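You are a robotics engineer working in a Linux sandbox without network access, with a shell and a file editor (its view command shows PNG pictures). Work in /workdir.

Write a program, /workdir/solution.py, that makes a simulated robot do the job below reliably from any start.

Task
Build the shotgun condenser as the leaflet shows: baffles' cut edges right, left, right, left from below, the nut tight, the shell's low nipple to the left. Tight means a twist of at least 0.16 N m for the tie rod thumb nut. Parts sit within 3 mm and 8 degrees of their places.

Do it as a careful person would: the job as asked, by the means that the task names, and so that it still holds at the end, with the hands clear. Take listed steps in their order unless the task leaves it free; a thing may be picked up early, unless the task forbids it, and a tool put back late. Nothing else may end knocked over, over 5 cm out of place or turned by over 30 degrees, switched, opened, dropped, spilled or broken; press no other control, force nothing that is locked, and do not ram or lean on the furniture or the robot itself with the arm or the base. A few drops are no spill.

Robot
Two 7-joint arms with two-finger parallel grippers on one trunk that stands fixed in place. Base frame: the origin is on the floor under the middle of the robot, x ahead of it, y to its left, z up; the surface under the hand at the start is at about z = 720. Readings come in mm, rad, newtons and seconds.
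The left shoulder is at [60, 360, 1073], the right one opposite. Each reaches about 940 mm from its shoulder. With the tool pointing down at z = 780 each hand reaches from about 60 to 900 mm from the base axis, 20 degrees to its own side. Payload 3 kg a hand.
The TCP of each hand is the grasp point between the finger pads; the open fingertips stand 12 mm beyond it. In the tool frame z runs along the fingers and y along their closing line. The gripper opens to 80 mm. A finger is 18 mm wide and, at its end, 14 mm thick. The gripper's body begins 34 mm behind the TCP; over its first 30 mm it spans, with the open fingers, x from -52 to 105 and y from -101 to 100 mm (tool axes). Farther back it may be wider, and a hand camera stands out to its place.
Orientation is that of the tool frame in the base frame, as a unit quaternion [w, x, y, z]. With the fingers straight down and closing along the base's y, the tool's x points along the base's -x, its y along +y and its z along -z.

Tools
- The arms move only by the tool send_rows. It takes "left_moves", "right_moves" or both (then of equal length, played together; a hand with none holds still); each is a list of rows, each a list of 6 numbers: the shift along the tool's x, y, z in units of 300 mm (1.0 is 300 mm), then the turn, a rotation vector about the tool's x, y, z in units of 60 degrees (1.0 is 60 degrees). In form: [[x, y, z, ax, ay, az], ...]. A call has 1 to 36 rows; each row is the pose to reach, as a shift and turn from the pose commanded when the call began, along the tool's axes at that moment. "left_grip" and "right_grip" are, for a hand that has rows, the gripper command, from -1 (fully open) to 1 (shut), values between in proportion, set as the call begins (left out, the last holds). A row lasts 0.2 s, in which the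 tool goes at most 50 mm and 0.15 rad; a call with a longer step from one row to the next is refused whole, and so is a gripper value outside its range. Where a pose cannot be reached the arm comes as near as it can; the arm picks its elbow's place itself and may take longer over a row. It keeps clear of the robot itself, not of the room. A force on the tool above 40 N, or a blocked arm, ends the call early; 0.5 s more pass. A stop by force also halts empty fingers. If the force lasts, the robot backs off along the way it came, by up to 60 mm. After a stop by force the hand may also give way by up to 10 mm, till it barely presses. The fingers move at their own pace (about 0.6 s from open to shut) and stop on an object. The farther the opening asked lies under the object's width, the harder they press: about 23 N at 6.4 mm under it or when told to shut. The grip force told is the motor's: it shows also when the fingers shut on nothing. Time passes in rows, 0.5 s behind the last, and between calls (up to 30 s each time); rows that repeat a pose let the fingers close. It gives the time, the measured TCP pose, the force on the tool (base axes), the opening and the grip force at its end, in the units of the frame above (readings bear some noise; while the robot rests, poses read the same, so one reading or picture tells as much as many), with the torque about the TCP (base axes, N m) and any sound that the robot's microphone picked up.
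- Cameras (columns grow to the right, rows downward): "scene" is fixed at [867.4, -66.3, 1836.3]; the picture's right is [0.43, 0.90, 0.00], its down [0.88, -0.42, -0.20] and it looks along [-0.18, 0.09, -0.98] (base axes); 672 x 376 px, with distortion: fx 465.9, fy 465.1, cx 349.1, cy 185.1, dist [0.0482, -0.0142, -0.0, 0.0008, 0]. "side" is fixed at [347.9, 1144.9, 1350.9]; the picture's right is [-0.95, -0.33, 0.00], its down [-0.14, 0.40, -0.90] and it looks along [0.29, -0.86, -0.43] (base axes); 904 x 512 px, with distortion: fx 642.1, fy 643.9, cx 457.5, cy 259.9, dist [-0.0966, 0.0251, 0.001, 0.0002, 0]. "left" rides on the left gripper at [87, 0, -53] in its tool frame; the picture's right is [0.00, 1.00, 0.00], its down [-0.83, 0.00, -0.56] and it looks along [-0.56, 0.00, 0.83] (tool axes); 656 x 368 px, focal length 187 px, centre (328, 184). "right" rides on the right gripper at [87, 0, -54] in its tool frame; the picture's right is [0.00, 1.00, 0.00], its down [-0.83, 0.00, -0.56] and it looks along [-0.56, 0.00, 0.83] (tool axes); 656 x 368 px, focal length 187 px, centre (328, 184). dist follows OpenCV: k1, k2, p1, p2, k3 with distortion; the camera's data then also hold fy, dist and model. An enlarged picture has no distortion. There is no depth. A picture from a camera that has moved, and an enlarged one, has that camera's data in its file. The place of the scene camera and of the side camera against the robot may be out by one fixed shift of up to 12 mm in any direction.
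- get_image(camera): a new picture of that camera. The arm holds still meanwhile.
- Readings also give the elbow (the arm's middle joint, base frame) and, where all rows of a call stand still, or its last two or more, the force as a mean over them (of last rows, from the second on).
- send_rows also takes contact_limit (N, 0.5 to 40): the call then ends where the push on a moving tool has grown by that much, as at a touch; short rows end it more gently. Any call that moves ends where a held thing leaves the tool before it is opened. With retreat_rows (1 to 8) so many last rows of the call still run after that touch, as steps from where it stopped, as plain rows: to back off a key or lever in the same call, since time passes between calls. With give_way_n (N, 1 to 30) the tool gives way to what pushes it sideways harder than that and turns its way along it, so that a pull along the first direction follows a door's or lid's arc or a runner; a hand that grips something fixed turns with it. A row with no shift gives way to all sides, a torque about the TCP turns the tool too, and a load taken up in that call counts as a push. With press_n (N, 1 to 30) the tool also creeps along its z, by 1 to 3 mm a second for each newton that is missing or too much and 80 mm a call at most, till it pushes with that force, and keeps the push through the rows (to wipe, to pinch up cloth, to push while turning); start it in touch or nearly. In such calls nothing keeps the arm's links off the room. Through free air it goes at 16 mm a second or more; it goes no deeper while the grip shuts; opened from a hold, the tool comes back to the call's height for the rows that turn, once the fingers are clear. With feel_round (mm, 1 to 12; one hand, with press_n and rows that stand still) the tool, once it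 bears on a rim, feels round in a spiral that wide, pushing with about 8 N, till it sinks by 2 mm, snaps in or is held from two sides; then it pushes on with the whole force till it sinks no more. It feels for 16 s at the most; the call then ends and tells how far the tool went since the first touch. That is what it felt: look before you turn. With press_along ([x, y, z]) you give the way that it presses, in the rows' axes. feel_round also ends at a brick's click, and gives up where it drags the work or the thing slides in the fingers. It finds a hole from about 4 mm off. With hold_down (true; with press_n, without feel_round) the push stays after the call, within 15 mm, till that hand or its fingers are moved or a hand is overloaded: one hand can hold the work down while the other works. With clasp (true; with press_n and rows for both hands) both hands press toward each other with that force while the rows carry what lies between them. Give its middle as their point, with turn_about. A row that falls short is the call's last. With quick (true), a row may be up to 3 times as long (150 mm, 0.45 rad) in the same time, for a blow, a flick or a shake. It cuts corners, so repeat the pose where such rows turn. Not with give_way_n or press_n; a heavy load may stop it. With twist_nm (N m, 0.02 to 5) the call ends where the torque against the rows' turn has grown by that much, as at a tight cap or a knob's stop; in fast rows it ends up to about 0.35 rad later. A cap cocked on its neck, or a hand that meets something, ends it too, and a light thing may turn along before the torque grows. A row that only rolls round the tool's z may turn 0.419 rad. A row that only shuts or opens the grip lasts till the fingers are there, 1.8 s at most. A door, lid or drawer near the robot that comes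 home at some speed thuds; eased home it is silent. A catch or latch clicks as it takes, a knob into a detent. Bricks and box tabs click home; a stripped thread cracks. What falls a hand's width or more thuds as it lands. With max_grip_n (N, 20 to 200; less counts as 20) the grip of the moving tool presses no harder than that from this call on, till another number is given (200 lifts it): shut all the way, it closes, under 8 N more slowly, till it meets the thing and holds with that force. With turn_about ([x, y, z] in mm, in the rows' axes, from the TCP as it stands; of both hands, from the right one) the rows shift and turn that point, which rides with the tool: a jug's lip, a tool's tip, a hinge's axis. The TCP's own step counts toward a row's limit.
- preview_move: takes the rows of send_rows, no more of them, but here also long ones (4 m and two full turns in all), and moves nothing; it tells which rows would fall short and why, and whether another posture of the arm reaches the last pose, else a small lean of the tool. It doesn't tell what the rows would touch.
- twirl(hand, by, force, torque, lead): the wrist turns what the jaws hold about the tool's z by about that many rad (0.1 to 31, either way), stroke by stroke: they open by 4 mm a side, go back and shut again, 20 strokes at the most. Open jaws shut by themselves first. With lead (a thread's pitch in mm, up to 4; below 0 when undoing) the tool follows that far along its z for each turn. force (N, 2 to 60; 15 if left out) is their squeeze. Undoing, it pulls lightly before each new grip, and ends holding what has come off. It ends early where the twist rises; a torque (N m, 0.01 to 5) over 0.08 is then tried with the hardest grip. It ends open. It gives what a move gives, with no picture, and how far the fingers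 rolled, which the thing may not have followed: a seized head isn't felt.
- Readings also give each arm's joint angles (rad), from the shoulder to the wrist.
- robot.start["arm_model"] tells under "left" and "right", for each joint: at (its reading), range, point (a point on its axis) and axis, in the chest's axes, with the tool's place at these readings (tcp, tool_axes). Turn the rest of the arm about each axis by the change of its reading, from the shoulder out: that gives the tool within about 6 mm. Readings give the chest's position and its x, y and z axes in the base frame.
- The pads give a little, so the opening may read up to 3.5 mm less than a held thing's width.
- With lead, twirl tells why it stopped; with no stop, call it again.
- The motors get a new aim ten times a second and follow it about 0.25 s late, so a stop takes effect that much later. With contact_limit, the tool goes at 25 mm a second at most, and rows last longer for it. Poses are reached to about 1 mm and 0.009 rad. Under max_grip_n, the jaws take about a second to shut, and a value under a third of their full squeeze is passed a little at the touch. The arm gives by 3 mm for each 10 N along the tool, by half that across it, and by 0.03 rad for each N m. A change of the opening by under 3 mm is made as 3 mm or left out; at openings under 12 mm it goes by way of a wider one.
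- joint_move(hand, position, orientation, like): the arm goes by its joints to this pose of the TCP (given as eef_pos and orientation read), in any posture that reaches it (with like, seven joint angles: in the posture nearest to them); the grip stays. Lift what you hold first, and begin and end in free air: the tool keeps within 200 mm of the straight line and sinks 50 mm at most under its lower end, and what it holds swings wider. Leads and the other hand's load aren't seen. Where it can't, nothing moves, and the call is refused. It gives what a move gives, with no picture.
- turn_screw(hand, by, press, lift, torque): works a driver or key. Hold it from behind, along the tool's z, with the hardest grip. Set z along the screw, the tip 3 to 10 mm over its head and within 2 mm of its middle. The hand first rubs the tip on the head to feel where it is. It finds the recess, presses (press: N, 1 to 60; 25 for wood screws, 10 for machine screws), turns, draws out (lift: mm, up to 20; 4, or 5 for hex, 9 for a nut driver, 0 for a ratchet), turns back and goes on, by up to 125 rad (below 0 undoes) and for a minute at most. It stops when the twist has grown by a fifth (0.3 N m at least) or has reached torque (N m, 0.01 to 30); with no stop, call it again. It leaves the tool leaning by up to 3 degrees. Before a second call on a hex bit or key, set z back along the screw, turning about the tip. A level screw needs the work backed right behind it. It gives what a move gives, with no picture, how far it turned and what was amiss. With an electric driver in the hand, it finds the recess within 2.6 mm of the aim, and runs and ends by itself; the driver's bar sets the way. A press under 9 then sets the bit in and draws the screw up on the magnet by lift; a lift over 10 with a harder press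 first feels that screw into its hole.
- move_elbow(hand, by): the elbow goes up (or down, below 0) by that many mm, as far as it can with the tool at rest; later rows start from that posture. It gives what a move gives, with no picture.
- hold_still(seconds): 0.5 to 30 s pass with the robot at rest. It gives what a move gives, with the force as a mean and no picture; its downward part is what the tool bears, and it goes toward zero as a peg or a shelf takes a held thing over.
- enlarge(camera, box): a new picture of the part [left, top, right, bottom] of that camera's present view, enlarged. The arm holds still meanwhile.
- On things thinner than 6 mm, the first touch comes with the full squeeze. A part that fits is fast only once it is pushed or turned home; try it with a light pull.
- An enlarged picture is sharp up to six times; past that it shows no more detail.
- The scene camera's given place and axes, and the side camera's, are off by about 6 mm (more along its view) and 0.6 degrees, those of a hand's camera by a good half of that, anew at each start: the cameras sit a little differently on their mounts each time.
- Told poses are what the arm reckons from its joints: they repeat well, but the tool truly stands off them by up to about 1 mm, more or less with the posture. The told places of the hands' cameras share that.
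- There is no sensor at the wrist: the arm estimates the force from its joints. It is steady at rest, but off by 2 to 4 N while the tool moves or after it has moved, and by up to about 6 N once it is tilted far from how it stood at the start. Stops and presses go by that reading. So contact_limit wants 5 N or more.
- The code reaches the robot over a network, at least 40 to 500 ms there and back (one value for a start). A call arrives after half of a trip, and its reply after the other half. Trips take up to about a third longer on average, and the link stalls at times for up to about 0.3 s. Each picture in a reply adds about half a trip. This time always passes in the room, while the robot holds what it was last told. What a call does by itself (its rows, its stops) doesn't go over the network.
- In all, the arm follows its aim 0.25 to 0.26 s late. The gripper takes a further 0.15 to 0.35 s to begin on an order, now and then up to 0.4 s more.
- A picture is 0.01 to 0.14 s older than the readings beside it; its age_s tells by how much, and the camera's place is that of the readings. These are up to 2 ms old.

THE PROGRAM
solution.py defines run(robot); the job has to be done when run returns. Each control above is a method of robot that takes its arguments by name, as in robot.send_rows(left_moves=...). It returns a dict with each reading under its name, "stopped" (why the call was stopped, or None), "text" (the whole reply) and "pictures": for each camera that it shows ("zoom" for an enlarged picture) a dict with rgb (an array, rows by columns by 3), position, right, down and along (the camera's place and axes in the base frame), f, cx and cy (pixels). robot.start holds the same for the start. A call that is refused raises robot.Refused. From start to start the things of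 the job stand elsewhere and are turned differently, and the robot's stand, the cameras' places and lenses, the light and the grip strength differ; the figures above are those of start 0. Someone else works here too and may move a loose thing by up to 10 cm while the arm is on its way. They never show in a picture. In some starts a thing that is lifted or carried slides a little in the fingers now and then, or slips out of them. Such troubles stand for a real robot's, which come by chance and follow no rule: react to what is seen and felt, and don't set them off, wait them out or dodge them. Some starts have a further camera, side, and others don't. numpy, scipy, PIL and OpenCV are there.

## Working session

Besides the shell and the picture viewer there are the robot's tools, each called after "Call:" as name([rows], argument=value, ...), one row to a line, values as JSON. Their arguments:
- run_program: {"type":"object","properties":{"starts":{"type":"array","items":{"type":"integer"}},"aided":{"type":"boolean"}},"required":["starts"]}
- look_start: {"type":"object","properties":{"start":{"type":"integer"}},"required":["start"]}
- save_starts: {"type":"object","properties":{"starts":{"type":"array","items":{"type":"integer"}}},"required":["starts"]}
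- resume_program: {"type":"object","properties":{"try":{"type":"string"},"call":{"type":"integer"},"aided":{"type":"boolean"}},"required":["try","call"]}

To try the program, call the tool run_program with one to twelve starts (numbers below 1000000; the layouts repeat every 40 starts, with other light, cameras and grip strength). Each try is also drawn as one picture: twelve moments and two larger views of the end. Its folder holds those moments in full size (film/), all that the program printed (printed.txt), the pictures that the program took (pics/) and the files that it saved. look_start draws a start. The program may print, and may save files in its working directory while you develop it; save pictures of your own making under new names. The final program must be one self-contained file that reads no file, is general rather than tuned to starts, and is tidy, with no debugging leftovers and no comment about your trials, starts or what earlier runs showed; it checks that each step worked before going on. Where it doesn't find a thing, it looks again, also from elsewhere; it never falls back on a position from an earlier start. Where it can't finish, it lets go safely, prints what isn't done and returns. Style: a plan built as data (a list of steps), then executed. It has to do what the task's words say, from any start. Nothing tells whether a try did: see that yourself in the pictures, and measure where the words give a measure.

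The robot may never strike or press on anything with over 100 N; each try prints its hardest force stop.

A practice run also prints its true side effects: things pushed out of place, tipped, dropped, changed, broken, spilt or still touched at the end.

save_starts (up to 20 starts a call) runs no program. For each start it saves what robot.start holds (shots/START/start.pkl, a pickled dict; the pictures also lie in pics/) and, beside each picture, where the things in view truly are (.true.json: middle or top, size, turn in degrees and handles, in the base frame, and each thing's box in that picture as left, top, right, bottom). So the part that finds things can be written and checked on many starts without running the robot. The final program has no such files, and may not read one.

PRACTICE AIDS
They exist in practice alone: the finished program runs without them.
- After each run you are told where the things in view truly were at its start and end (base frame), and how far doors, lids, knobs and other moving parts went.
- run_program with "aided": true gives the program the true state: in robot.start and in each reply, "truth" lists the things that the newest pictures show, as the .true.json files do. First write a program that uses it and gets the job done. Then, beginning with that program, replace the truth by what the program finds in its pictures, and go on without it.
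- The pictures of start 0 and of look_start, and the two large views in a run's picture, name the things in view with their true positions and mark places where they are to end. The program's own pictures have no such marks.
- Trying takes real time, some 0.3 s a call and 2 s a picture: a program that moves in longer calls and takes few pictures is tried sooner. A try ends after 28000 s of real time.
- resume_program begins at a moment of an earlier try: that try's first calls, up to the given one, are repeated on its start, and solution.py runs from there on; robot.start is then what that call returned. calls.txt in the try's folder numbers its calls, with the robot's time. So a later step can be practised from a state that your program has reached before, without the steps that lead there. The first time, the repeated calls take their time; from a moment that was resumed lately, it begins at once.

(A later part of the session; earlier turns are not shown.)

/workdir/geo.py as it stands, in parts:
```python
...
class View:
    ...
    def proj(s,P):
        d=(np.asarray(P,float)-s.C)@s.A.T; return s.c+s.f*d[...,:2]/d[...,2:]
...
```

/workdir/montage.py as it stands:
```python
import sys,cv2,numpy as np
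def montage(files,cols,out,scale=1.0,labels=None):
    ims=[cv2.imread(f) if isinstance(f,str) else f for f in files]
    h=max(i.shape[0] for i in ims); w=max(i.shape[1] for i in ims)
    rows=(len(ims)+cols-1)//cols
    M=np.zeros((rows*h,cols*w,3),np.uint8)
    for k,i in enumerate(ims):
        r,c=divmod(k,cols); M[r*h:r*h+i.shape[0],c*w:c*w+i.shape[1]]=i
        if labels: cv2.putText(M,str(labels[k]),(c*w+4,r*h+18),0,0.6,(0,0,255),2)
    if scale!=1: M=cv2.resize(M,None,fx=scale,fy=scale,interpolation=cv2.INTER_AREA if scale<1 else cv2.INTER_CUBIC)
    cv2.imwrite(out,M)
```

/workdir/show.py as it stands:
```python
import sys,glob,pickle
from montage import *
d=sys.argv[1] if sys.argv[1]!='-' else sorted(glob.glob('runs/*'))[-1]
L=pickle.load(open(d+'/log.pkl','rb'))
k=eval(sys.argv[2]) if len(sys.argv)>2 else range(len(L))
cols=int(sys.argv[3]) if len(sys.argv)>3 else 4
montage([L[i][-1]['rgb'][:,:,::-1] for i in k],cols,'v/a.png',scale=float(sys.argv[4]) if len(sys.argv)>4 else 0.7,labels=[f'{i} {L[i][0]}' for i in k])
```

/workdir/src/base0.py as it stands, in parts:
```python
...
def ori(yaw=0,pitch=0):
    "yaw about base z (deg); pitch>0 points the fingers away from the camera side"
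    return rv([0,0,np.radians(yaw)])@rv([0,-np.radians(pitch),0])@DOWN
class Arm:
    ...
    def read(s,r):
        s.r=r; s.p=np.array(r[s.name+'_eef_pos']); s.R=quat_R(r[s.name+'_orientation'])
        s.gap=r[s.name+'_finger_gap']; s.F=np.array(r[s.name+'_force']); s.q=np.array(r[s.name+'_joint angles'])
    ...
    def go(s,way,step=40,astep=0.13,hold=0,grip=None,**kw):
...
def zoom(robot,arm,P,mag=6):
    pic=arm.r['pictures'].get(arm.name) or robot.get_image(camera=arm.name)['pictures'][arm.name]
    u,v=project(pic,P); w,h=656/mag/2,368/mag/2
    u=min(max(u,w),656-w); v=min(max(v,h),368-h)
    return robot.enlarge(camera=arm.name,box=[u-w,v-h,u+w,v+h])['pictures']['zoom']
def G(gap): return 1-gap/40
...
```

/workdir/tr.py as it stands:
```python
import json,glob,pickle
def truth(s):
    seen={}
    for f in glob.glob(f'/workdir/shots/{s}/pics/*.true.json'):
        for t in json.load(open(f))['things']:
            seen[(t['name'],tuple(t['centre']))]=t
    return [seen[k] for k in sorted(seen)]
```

Call:
run_program(starts=[1])

```text
start 1: the program ran to its end; ended at 190 s after 155 calls; force stops 2, the hardest at 40 N; side effects: none; picture: runs/006_start1/film.png
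truly, at the start (base frame, mm): vapour tube middle [715.0, 315.0, 783.0], turned -90.0 degrees; vapour tube middle [715.0, 255.0, 783.0], turned -90.0 degrees; vapour tube middle [715.0, 195.0, 783.0], turned -90.0 degrees; vapour tube middle [715.0, 135.0, 783.0], turned -90.0 degrees; brass spacer middle [529.0, 305.0, 739.0], turned 21.0 degrees; cut baffle middle [635.0, 336.0, 745.0], turned -90.0 degrees; brass spacer middle [627.0, 287.0, 739.0], turned 1.0 degrees; cut baffle middle [635.0, 244.0, 745.0], turned 90.0 degrees; brass spacer middle [660.0, 391.0, 727.0], turned 177.0 degrees; cut baffle middle [635.0, 176.0, 745.0], turned -90.0 degrees; brass spacer middle [557.0, 147.0, 739.0], turned 30.0 degrees; cut baffle middle [635.0, 84.0, 745.0], turned 90.0 degrees; brass spacer middle [563.0, 69.0, 739.0], turned -80.0 degrees; brass tube sheet middle [575.0, -235.0, 747.0], turned -90.0 degrees; condenser shell middle [873.0, -269.0, 747.0], turned -88.0 degrees; inlet cone middle [500.0, -350.0, 766.0], turned -142.0 degrees
truly, at the end (base frame, mm): vapour tube middle [624.0, -34.0, 819.0], turned -134.0 degrees; vapour tube middle [646.0, -56.0, 819.0], turned -136.0 degrees; vapour tube middle [667.0, 205.0, 738.0], turned 64.0 degrees; vapour tube middle [646.0, -34.0, 819.0], turned -44.0 degrees; brass spacer middle [529.0, 305.0, 739.0], turned 21.0 degrees; cut baffle middle [635.0, 336.0, 745.0], turned -90.0 degrees; brass spacer middle [627.0, 287.0, 739.0], turned 1.0 degrees; cut baffle middle [635.0, 245.0, 745.0], turned 90.0 degrees; brass spacer middle [660.0, 391.0, 727.0], turned 177.0 degrees; cut baffle middle [645.0, 15.0, 753.0], turned 138.0 degrees; brass spacer middle [635.0, -45.0, 802.0], turned 29.0 degrees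; cut baffle middle [635.0, -51.0, 811.0], turned 90.0 degrees; brass spacer middle [635.0, -45.0, 787.0], turned -88.0 degrees; brass tube sheet middle [575.0, -235.0, 747.0], turned -90.0 degrees; condenser shell middle [873.0, -269.0, 747.0], turned -88.0 degrees; inlet cone middle [500.0, -350.0, 766.0], turned -142.0 degrees
 []
stopped stopped in row 8 (left hand): the force on the tool changed by as much as was asked; the commanded pose now lies on the row's line, as far along as the tool got
in 139.6 [635.2 -44.6 883. ] F [1.2 0.9 1.7] gap 47.6 19.4 stopped in row 8 (left hand): the force on the tool changed by as much as was asked; the commanded pose now lies on the row's line, as far along as the tool got []
open 141.5 [635.1 -45.3 882.6] F [ 0.8 -0.9 -0.2] gap 61.6 0.1 None []
stopped stopped in row 2 (left hand): the force on the tool passed its limit at 40 N (the readings are from after the stop); the commanded pose is now the measured one
grip sp 149.9 [557.8 146.1 749.6] F [0.  0.9 0.1] gap 14.4 20.8 None []
   settle [-0.7  0.5  0.7] -> [-0.7  0.3 -0.2]
   settle [-0.7  0.3 -0.2] -> [-0.3 -0.5 -0.2]
   settle [-0.3 -0.5 -0.2] -> [0.8 0.  0.1]
over 157.1 [634.2 -45.  902.9] F [-0.8  0.2  0.1] gap 14.4 19.8 None []
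in 159.4 [634.8 -45.  890.9] F [ 2.8 -0.5  1.5] gap 14.0 19.8 None []
open 161.0 [634.8 -45.  890.9] F [ 2.3 -0.6  1.7] gap 22.0 0.1 None []
clock: 161.0
left_eef_pos: [634.8, -45.0, 890.9]
left_orientation: [-0.004, 0.001, 1.0, 0.0]
left_force: [2.3, -0.6, 1.7]
left_mean force: [2.4, -0.63, 1.56]
left_moment: [-0.13, 0.25, 0.25]
left_finger_gap: 22.0
left_finger_force: 0.1
left_joint angles: [0.461, 0.686, 0.187, 1.548, -0.141, 0.929, 0.689]
left_elbow: [289.0, 229.0, 1266.1]
right_eef_pos: [634.8, -233.6, 928.9]
right_orientation: [0.242, -0.663, 0.667, 0.239]
right_force: [-0.3, 0.2, -1.7]
right_mean force: [-0.34, 0.19, -1.7]
right_moment: [0.16, 0.03, 0.21]
right_finger_gap: 80.0
right_finger_force: 0.0
right_joint angles: [-0.188, 0.339, 0.267, 2.079, 0.834, 0.876, -2.101]
right_elbow: [241.1, -372.0, 1345.1]
left joints allow a turn about the tool's z of: [4.712, -1.745]
chest position: [0.2, -0.0, 1072.8]
chest axes: [[1.0, 0.0, 0.0], [0.0, 1.0, 0.0], [0.0, 0.0, 1.0]]
stops so far: 2, the hardest at 40 N
   settle [0.  0.2 0.5] -> [0.  0.3 0.5]
   settle [0.  0.3 0.5] -> [-0.1  0.1 -0.6]
   settle [-0.1  0.1 -0.6] -> [0.  0.2 0.2]
grip bf 173.6 [635.   89.9 750.8] F [-2.1  0.  -0.2] gap 48.8 19.8 None []
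   settle [-0.8  0.3  0. ] -> [-0.4  0.5  0.1]
   settle [-0.4  0.5  0.1] -> [ 0.1 -0.7  0.3]
   settle [ 0.1 -0.7  0.3] -> [ 0.  -0.2  0.1]
over 181.5 [635.  -44.8 892.9] F [ 0.9 -0.5  0. ] gap 48.8 19.7 None []
in 186.2 [634.8 -45.8 858.5] F [ 1.8 -1.5  1.6] gap 48.8 19.7 None []
open 187.8 [634.8 -45.7 858.3] F [0.  1.2 1.3] gap 62.0 0.1 None []
```

```bash
cd /workdir; python3 show.py -
```

```text
(no output)
```

View /workdir/v/a.png

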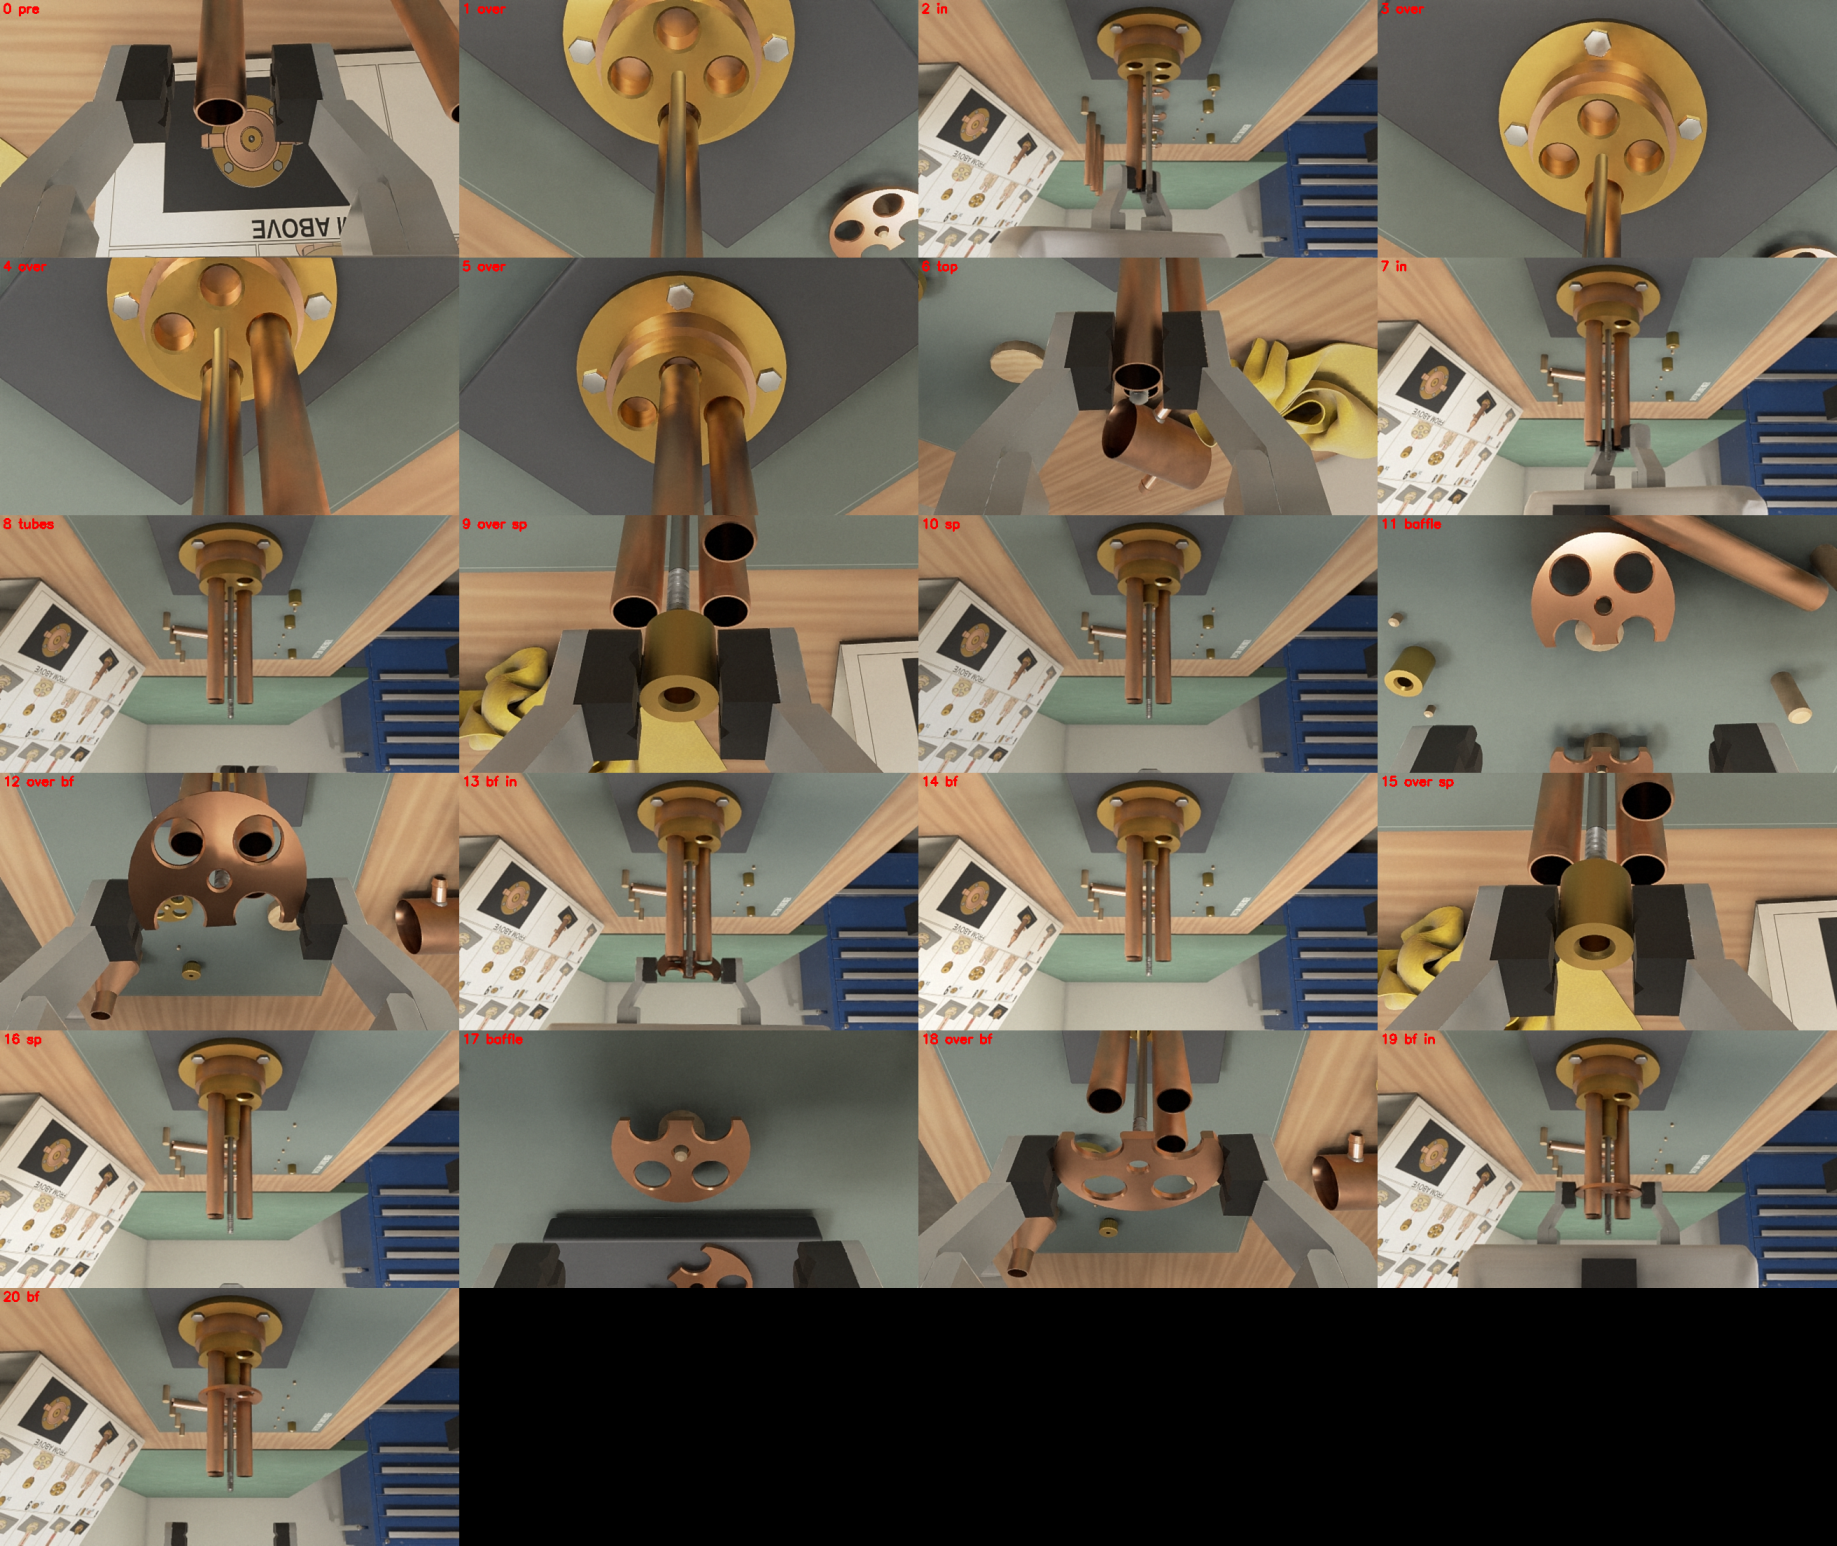

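```bash
cd /workdir; grep -v '^left_\|^right_\|^chest\|^clock' runs/006_start1/printed.txt | cut -c1-220 | head -64
```

```text
   settle [ 0.1 -0.4 -0.2] -> [-0.5  0.3  0. ]
   settle [-0.5  0.3  0. ] -> [ 0.4  0.  -0.2]
   settle [ 0.4  0.  -0.2] -> [0.4 0.  0.1]
grip 14.1 [714.6 135.  833. ] F [-0.3  0.3 -0.6] gap 12.0 19.7 None []
lift 15.6 [714.9 135.1 865.4] F [-0.7  0.3 -1. ] gap 12.0 19.9 None []
   settle [ 0.4  0.1 -0.1] -> [ 0.3  0.  -0.3]
   settle [ 0.3  0.  -0.3] -> [-0.2 -0.9 -0.1]
   settle [-0.2 -0.9 -0.1] -> [-0.1  0.3  0.8]
over 23.5 [646.1 -34.3 883.2] F [0.4 0.3 0.4] gap 12.0 19.8 None []
stopped stopped in row 10 (left hand): the force on the tool changed by as much as was asked; the commanded pose now lies on the row's line, as far along as the tool got
in 26.8 [646.4 -35.2 868.8] F [0.9 0.8 0. ] gap 12.0 20.0 stopped in row 10 (left hand): the force on the tool changed by as much as was asked; the commanded pose now lies on the row's line, as far along as the tool got 
open 28.7 [646.3 -34.5 868.6] F [-0.1  0.8 -0.5] gap 17.2 0.0 None []
   settle [ 1.5 -0.8  0.8] -> [0.1 0.1 0.6]
   settle [0.1 0.1 0.6] -> [-0.1  0.3 -0.4]
   settle [-0.1  0.3 -0.4] -> [-0.1  0.3 -0.3]
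grip 38.1 [715.2 194.9 832.2] F [0.2 3.  0.4] gap 12.0 20.4 None []
lift 39.5 [713.7 195.8 863.8] F [-1.4  1.6 -0.9] gap 12.0 20.4 None []
stopped stopped in row 8 (left hand): the held thing left the tool; the commanded pose is now the measured one
stopped stopped in row 6 (left hand): the force on the tool passed its limit at 40 N (the readings are from after the stop); the commanded pose is now the measured one
over 43.7 [628.6 -44.  896.2] F [-0.1  1.5  2.5] gap 0.0 14.5 stopped in row 6 (left hand): the force on the tool passed its limit at 40 N (the readings are from after the stop); the commanded pose is now the measured on
stopped stopped in row 3 (left hand): the force on the tool changed by as much as was asked; the commanded pose now lies on the row's line, as far along as the tool got
in 45.5 [629.  -43.  896.2] F [ 1.   0.8 -0.3] gap 0.0 14.7 stopped in row 3 (left hand): the force on the tool changed by as much as was asked; the commanded pose now lies on the row's line, as far along as the tool got
open 46.9 [629.1 -42.9 896.2] F [ 0.8  1.5 -1.1] gap 16.8 0.1 None []
   settle [ 0.6 -0.4  0.5] -> [0.1 0.3 0.8]
   settle [0.1 0.3 0.8] -> [-0.6 -0.6 -0.6]
   settle [-0.6 -0.6 -0.6] -> [-0.1  0.4 -0.7]
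grip 56.2 [715. 255. 833.] F [-0.2  1.4  1.2] gap 12.0 20.3 None []
lift 57.7 [714.4 254.9 864.6] F [0.8 1.3 2.2] gap 12.0 19.7 None []
   settle [ 0.2 -0.4  0.8] -> [-0.3  0.1 -0.5]
   settle [-0.3  0.1 -0.5] -> [ 0.2 -0.4 -0.1]
   settle [ 0.2 -0.4 -0.1] -> [ 0.2 -0.3 -0.1]
over 65.6 [645.8 -55.7 884.1] F [0.5 0.3 0.3] gap 12.0 20.5 None []
stopped stopped in row 10 (left hand): the force on the tool changed by as much as was asked; the commanded pose now lies on the row's line, as far along as the tool got
in 69.1 [646.5 -56.4 869. ] F [ 1.8 -0.7 -0.8] gap 12.0 20.2 stopped in row 10 (left hand): the force on the tool changed by as much as was asked; the commanded pose now lies on the row's line, as far along as the tool g
open 70.5 [646.5 -56.3 869. ] F [ 1.7 -0.1 -0.5] gap 17.2 0.0 None []
   settle [-1.6  0.2 -0.4] -> [-0.2  0.1 -0.5]
   settle [-0.2  0.1 -0.5] -> [-0.1  0.1  0.5]
   settle [-0.1  0.1  0.5] -> [-0.2  0.1  0.4]
grip 80.2 [714.7 314.9 833.3] F [-0.2  1.3 -2.4] gap 12.0 20.1 None []
lift 81.7 [716.6 315.  865. ] F [ 0.7  1.3 -0.2] gap 12.0 20.2 None []
   settle [0.3 0.  0.4] -> [ 0.3 -0.2  0.2]
   settle [ 0.3 -0.2  0.2] -> [-0.5  0.5 -0.5]
   settle [-0.5  0.5 -0.5] -> [ 0.3 -0.5 -0.7]
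over 90.0 [623.7 -33.5 884.7] F [ 0.8  1.2 -1.1] gap 12.0 19.9 None []
stopped stopped in row 10 (left hand): the force on the tool changed by as much as was asked; the commanded pose now lies on the row's line, as far along as the tool got
in 93.8 [624.3 -34.1 869.3] F [ 0.9 -0.1  0. ] gap 12.0 20.1 stopped in row 10 (left hand): the force on the tool changed by as much as was asked; the commanded pose now lies on the row's line, as far along as the tool g
open 95.6 [623.6 -33.  869.4] F [ 0.6  0.3 -0.9] gap 17.2 0.1 None []
   settle [ 1.  -0.7  0.2] -> [-0.5  0.3 -0.3]
   settle [-0.5  0.3 -0.3] -> [-0.1 -0.5 -0.3]
   settle [-0.1 -0.5 -0.3] -> [ 0.  -0.5 -0.3]
grip sp 105.8 [563.2  68.8 748.4] F [-0.1 -1.  -0.2] gap 14.8 19.3 None []
   settle [ 0.9 -0.7  0.5] -> [-0.4  0.2 -0.1]
   settle [-0.4  0.2 -0.1] -> [-0.5  0.1 -0.2]
   settle [-0.5  0.1 -0.2] -> [ 0.1 -0.6  0.1]
over 112.6 [634.9 -44.4 902.9] F [ 0.9  0.1 -0.7] gap 14.8 19.4 None []
in 115.0 [634.7 -44.6 891.4] F [-0.5  0.2  0.3] gap 14.8 19.8 None []
open 116.2 [634.6 -44.6 891.4] F [-0.7  0.1  0.5] gap 21.6 0.1 None []
left joints allow a turn about the tool's z of: [4.712, -1.745]
stops so far: 1, the hardest at 40 N
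   settle [ 0.2 -0.4  0.3] -> [ 0.2 -0.5  0.2]
   settle [ 0.2 -0.5  0.2] -> [-0.3  0.4  0.3]
   settle [-0.3  0.4  0.3] -> [-0.3  0.2 -0.7]
grip bf 128.7 [634.9 170.5 751.9] F [ 1.   0.5 -0.8] gap 47.6 19.6 None []
   settle [ 0.5 -0.8 -0.4] -> [0.1 0.  0.7]
```

```bash
cd /workdir; cat src/base0.py - > solution.py <<'E'
import builtins
def run(robot):
    out=open('out.txt','w')
    def print(*a): builtins.print(*a,file=out,flush=True)
    L=Arm(robot,'left'); R=Arm(robot,'right')
    B=np.array([635,-45,0.]); log=[]
    def snap(n,P,mag=3,a=L): log.append((n,a.name,a.p,a.R,a.q,zoom(robot,a,P,mag)))
    def st(n): print(n,L.r['clock'],L.p,'F',L.F,'gap',L.gap,L.r['left_finger_force'],L.r['stopped'])
    def er(): return list(map(float,(L.p-L.cp).round(1)))
    O=ori(0)
    L.go([([600,200,900],O)],hold=1); print('arrive',er())
    for i in range(4): L.go([(L.cp,O)],hold=1); print('hold',er())
    for d in (0.05,0.2,1,3):
        print('step',d,[ (L.go([(L.cp+[0,0,-d],O)]),er())[1] for i in range(8)])
    for d in (0.2,):
        print('stepx',d,[ (L.go([(L.cp+[d,0,0],O)]),er())[1] for i in range(8)])
    print('slow10',[ (L.go([(L.cp+[0,0,10*(-1)**i],O)],step=0.5),er())[1] for i in range(8)])
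    print('fast10',[ (L.go([(L.cp+[0,0,10*(-1)**i],O)]),er())[1] for i in range(8)])
    # pad face
    R.go([([500,-100,950],ori())])
    pad=np.array([500,-140,947.]); O=ori(-90-35,56+15)
    p=pad-O@np.array([-0.56,0,0.83])*215-O@np.array([87,0,-53.])
    L.go([(p+[0,60,60],O),(p,O)]); snap('pad',pad,6); snap('ownpad',R.p+[0,40,-3],6,R)
    L.go([(p+[0,100,60],O),([600,200,950],ori(-90))])
    O=ori(90,50); R.go([([500,-250,950],ori(90))]); R.go([(np.array([635,170,790])-O@np.array([-0.56,0,0.83])*330-O@np.array([87,0,-53.])+[-170,50,60],ori(50,40))])
    for k,(y,yaw,dz,dy) in enumerate(((170,-90,3,0),(170,-90,9.5,0),(170,-90,-2,0),(90,0,10,-5.5))):
        T=np.array([635,y+dy,745.]); O=ori(yaw)
        L.go([(T+[0,0,60],O)],grip=G(58 if yaw else 46))
        L.go([(T+[0,0,dz],O)],contact_limit=8); st('at')
        L.go([(L.cp,O)],grip=1); st('grip'); snap('grip',T,3)
        L.go([(L.cp+[0,0,3],O)],step=1); st('lift3')
        L.go([(L.cp+[0,0,9],O)],step=3); st('lift'); snap('lift',T+[0,0,12],3)
        L.read(robot.hold_still(seconds=5)); st('wait'); snap('wait',T+[0,0,12],3)
        L.go([(L.cp+[0,0,-12],O)],step=2,contact_limit=6); st('down')
        L.go([(L.cp,O)],grip=G(58 if yaw else 46))
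        L.go([(T+[0,0,60],O)])
    pickle.dump(log,open('log.pkl','wb'))
E
```

```text
(no output)
```

Call:
run_program(starts=[1])

```text
start 1: the program ran to its end; ended at 184 s after 130 calls; force stops 0; side effects: none; picture: runs/007_start1/film.png
truly, at the start (base frame, mm): vapour tube middle [715.0, 315.0, 783.0], turned -90.0 degrees; vapour tube middle [715.0, 255.0, 783.0], turned -90.0 degrees; vapour tube middle [715.0, 195.0, 783.0], turned -90.0 degrees; vapour tube middle [715.0, 135.0, 783.0], turned -90.0 degrees; brass spacer middle [529.0, 305.0, 739.0], turned 21.0 degrees; cut baffle middle [635.0, 336.0, 745.0], turned -90.0 degrees; brass spacer middle [627.0, 287.0, 739.0], turned 1.0 degrees; cut baffle middle [635.0, 244.0, 745.0], turned 90.0 degrees; brass spacer middle [660.0, 391.0, 727.0], turned 177.0 degrees; cut baffle middle [635.0, 176.0, 745.0], turned -90.0 degrees; brass spacer middle [557.0, 147.0, 739.0], turned 30.0 degrees; cut baffle middle [635.0, 84.0, 745.0], turned 90.0 degrees; brass spacer middle [563.0, 69.0, 739.0], turned -80.0 degrees; brass tube sheet middle [575.0, -235.0, 747.0], turned -90.0 degrees; condenser shell middle [873.0, -269.0, 747.0], turned -88.0 degrees; inlet cone middle [500.0, -350.0, 766.0], turned -142.0 degrees
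truly, at the end (base frame, mm): vapour tube middle [715.0, 315.0, 783.0], turned -90.0 degrees; vapour tube middle [715.0, 255.0, 783.0], turned -90.0 degrees; vapour tube middle [715.0, 194.0, 783.0], turned -97.0 degrees; vapour tube middle [715.0, 135.0, 783.0], turned -90.0 degrees; brass spacer middle [529.0, 305.0, 739.0], turned 21.0 degrees; cut baffle middle [635.0, 336.0, 745.0], turned -90.0 degrees; brass spacer middle [627.0, 287.0, 739.0], turned 1.0 degrees; cut baffle middle [635.0, 244.0, 745.0], turned 90.0 degrees; brass spacer middle [660.0, 391.0, 727.0], turned 177.0 degrees; cut baffle middle [634.0, 176.0, 745.0], turned -89.0 degrees; brass spacer middle [557.0, 147.0, 739.0], turned 30.0 degrees; cut baffle middle [635.0, 85.0, 745.0], turned 90.0 degrees; brass spacer middle [563.0, 69.0, 739.0], turned -80.0 degrees; brass tube sheet middle [575.0, -235.0, 747.0], turned -90.0 degrees; condenser shell middle [873.0, -269.0, 747.0], turned -88.0 degrees; inlet cone middle [500.0, -350.0, 766.0], turned -142.0 degrees
stopped stopped in row 6 (left hand): the force on the tool changed by as much as was asked; the commanded pose now lies on the row's line, as far along as the tool got
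```

```bash
cd /workdir; d=$(ls -d runs/* | tail -1); cut -c1-200 $d/out.txt; python3 show.py - "range(len(L))" 4 0.75
```

```text
arrive [0.2, -0.2, -0.3]
hold [0.2, 0.1, 0.1]
hold [0.2, 0.1, 0.0]
hold [0.2, 0.1, 0.0]
hold [0.2, 0.1, 0.0]
step 0.05 [[0.2, 0.1, 0.0], [0.2, 0.1, 0.1], [0.2, 0.1, 0.1], [0.2, 0.1, 0.2], [0.2, 0.1, 0.2], [0.2, 0.1, 0.3], [0.2, 0.1, 0.3], [0.2, 0.1, 0.4]]
step 0.2 [[0.2, 0.1, 0.6], [0.2, 0.1, 0.8], [0.0, 0.2, -0.1], [0.1, 0.2, 0.1], [0.1, 0.2, 0.3], [0.1, 0.2, 0.5], [0.1, 0.2, 0.7], [-0.1, 0.2, -0.1]]
step 1 [[-0.1, 0.2, -0.1], [0.0, 0.2, -0.1], [-0.1, 0.1, -0.1], [0.1, 0.4, -0.3], [0.1, 0.3, 0.4], [-0.1, 0.2, 0.8], [-0.2, 0.1, 0.9], [-0.2, 0.0, 0.3]]
step 3 [[0.0, 0.0, 0.5], [-0.2, -0.1, 0.4], [-0.2, 0.0, 0.0], [0.1, -0.2, 0.7], [0.2, -0.2, 0.4], [0.1, -0.1, 0.5], [0.1, -0.1, 0.2], [-0.1, -0.2, 0.2]]
stepx 0.2 [[-0.3, -0.1, 0.5], [-0.5, -0.2, 0.5], [-0.7, -0.1, 0.5], [-0.0, 0.5, 0.5], [-0.2, 0.4, 0.4], [-0.4, 0.4, 0.4], [-0.0, -0.3, 0.4], [-0.2, -0.3, 0.4]]
slow10 [[-0.0, -0.6, 0.1], [-0.2, 0.3, -0.1], [-0.2, -0.1, 0.9], [-0.4, -0.1, -0.2], [0.3, -0.2, -0.2], [-0.2, -0.6, 0.4], [-0.2, 0.1, 0.5], [-0.0, 0.0, 0.5]]
fast10 [[-0.2, -0.2, 0.6], [-0.1, -0.4, 0.5], [-0.2, -0.5, 1.0], [-0.2, -0.4, 0.9], [-0.2, -0.5, 0.2], [-0.6, -0.3, 0.6], [-0.4, -0.3, -0.4], [-0.6, -0.5, 0.0]]
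at 106.3 [634.7 169.8 748.8] F [-1.5 -0.2  2.7] gap 58.0 0.1 None
grip 108.0 [634.7 169.9 748.3] F [-0.4  1.4  1.9] gap 48.8 20.2 None
lift3 109.8 [635. 170. 751.] F [0.1 1.3 2.1] gap 48.8 19.6 None
lift 111.1 [634.6 169.9 760.1] F [ 1.1  0.  -0.3] gap 48.8 19.9 None
wait 117.3 [634.8 169.9 760.2] F [ 1.1  0.  -0.5] gap 48.8 20.2 None
down 119.6 [635.  169.7 748.5] F [ 1.4  1.6 -0.6] gap 48.8 19.9 None
at 125.8 [635.  169.9 755.2] F [ 0.   0.2 -0.9] gap 58.0 0.0 None
grip 127.9 [635. 170. 755.] F [ 0.   0.2 -0.9] gap 48.8 19.3 None
lift3 129.7 [634.7 169.8 757.8] F [-1.1  0.6 -0.8] gap 48.8 20.3 None
lift 131.0 [635.1 170.  767. ] F [ 1.6  0.4 -0.7] gap 48.8 19.7 None
wait 137.1 [635.1 169.9 766.8] F [ 1.6  0.3 -0.6] gap 48.8 19.9 None
down 139.5 [634.9 169.8 754.9] F [ 0.6 -0.3 -0.5] gap 48.8 20.1 None
at 146.2 [634.5 169.3 744.7] F [ 2.4 -1.2  3.9] gap 57.6 0.1 None
grip 148.0 [634.8 169.7 744.7] F [2.  0.1 4.4] gap 48.8 20.0 None
lift3 149.7 [634.4 169.5 746. ] F [1.5 1.2 1.5] gap 48.8 19.4 None
lift 151.0 [635.1 170.  755.4] F [-0.4  0.5 -1.9] gap 48.8 19.9 None
wait 157.2 [635.  169.9 755.3] F [-0.4  0.3 -1.9] gap 48.8 20.4 None
down 159.9 [634.9 169.3 744.7] F [3.2 0.6 1.1] gap 48.8 19.6 stopped in row 6 (left hand): the force on the tool changed by as much as was asked; the commanded pose now lies on the row's line, as far 
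at 168.3 [635.1  85.2 755.2] F [-0.7  0.4  2.1] gap 46.0 0.1 None
grip 169.9 [635.2  84.9 754.9] F [ 0.1 -1.8  1.8] gap 37.6 20.1 None
lift3 171.7 [635.4  85.1 757.8] F [ 1.1 -0.3  0. ] gap 37.6 19.6 None
lift 172.9 [635.1  85.4 766.9] F [ 1.   1.  -1.5] gap 37.6 19.9 None
wait 179.1 [635.2  85.4 767. ] F [ 1.   1.  -1.5] gap 37.6 19.8 None
down 181.5 [635.4  84.8 755.3] F [ 1.3 -1.7  0.5] gap 37.6 20.4 None
```

View /workdir/v/a.png

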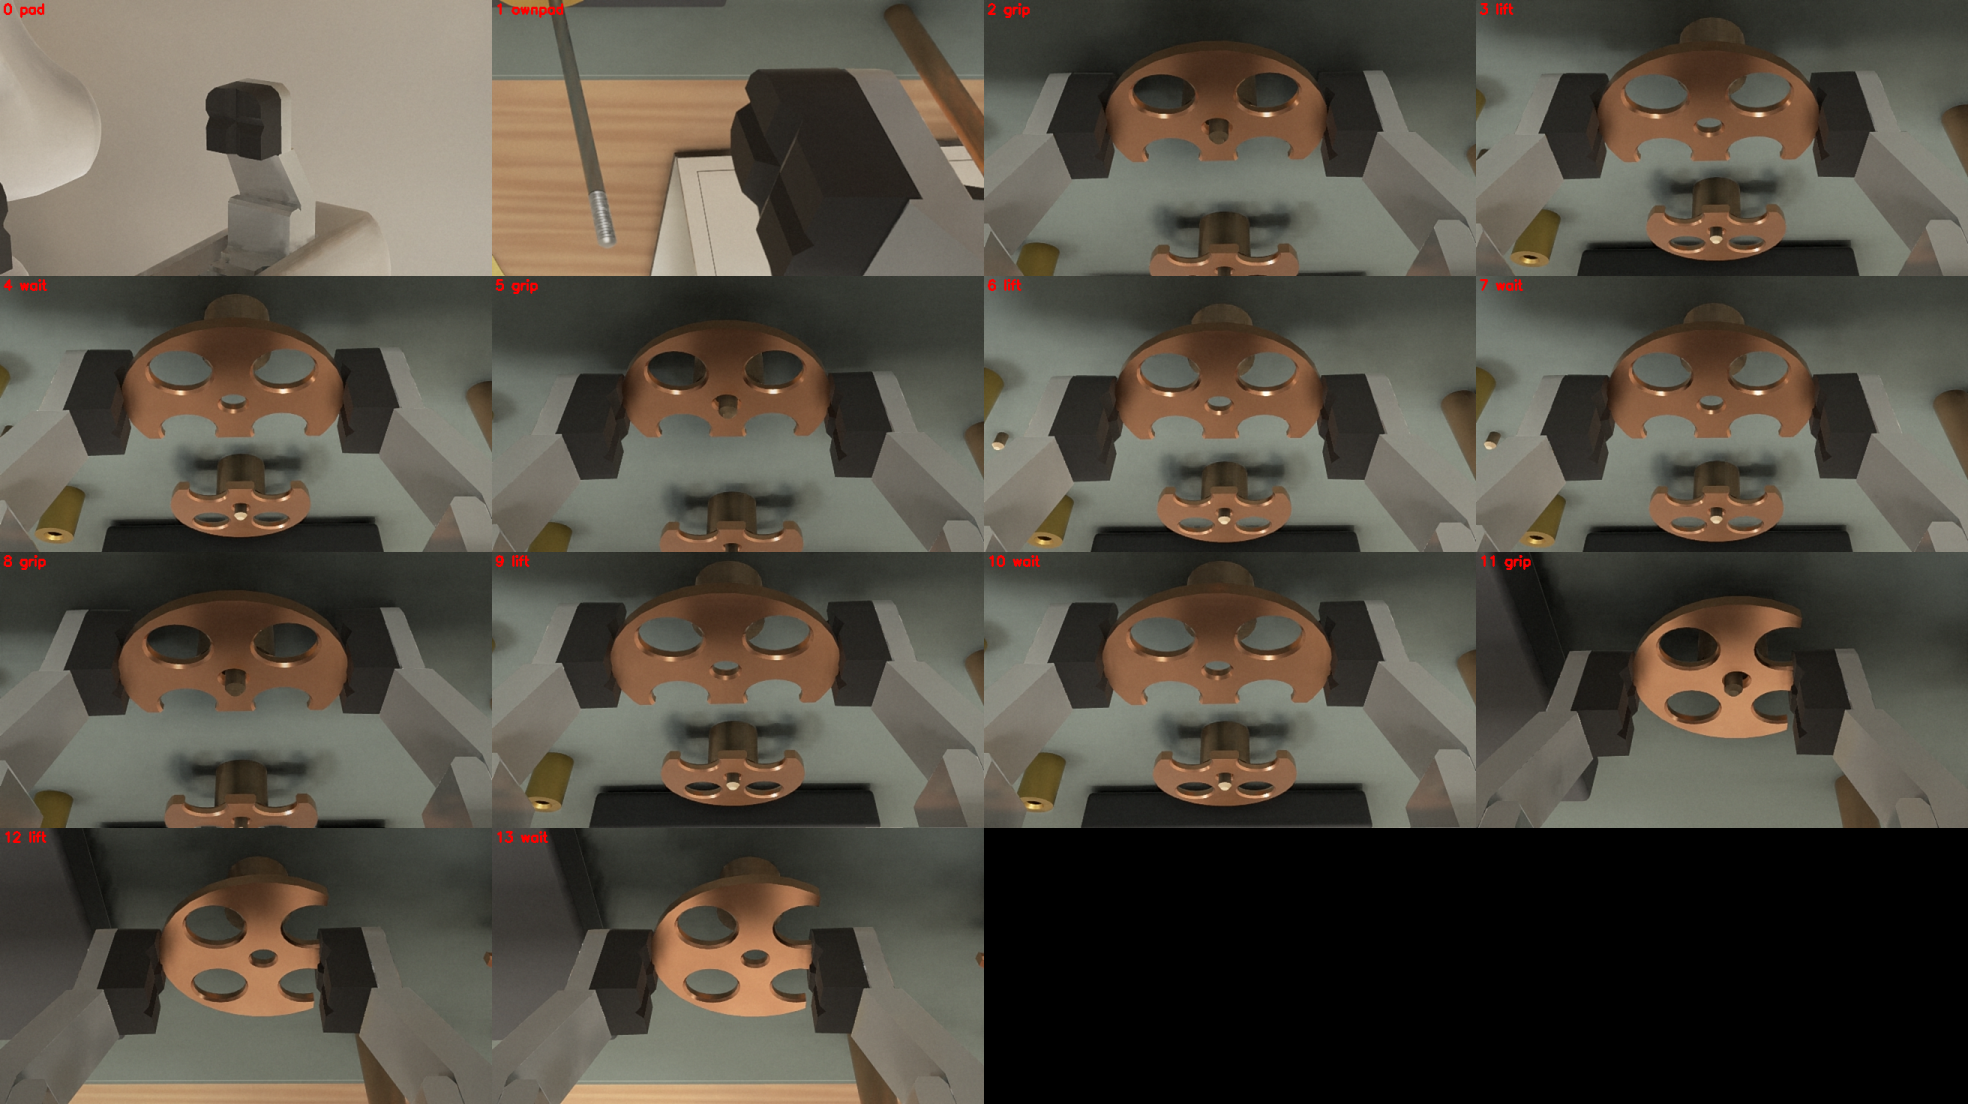

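```bash
cd /workdir; cat > g3.py <<'E'
from geo import *
from tr import *
from montage import montage
def ortho(v,x0,x1,y0,y1,z,k):
    X,Y=np.meshgrid(np.arange(x1,x0,-1/k),np.arange(y1,y0,-1/k),indexing='ij')
    uv=v.proj(np.stack([X,Y,0*X+z],-1)).astype(np.float32)
    return cv2.remap(v.rgb,uv[...,0],uv[...,1],cv2.INTER_CUBIC)
ims=[]
for s in range(30):
    d=pickle.load(open(f'shots/{s}/start.pkl','rb'))
    sh=[t for t in truth(s) if t['name']=='brass tube sheet'][0]; B=np.array(sh['centre'][:2])+[60,190]
    ims.append(ortho(View(d['pictures']['right']),B[0]-200,B[0]+330,B[1]-520,B[1]+60,740,0.55)[:,:,::-1])
montage(ims,6,'v/a.png',labels=range(30))
E
python3 g3.py
```

```text
(no output)
```

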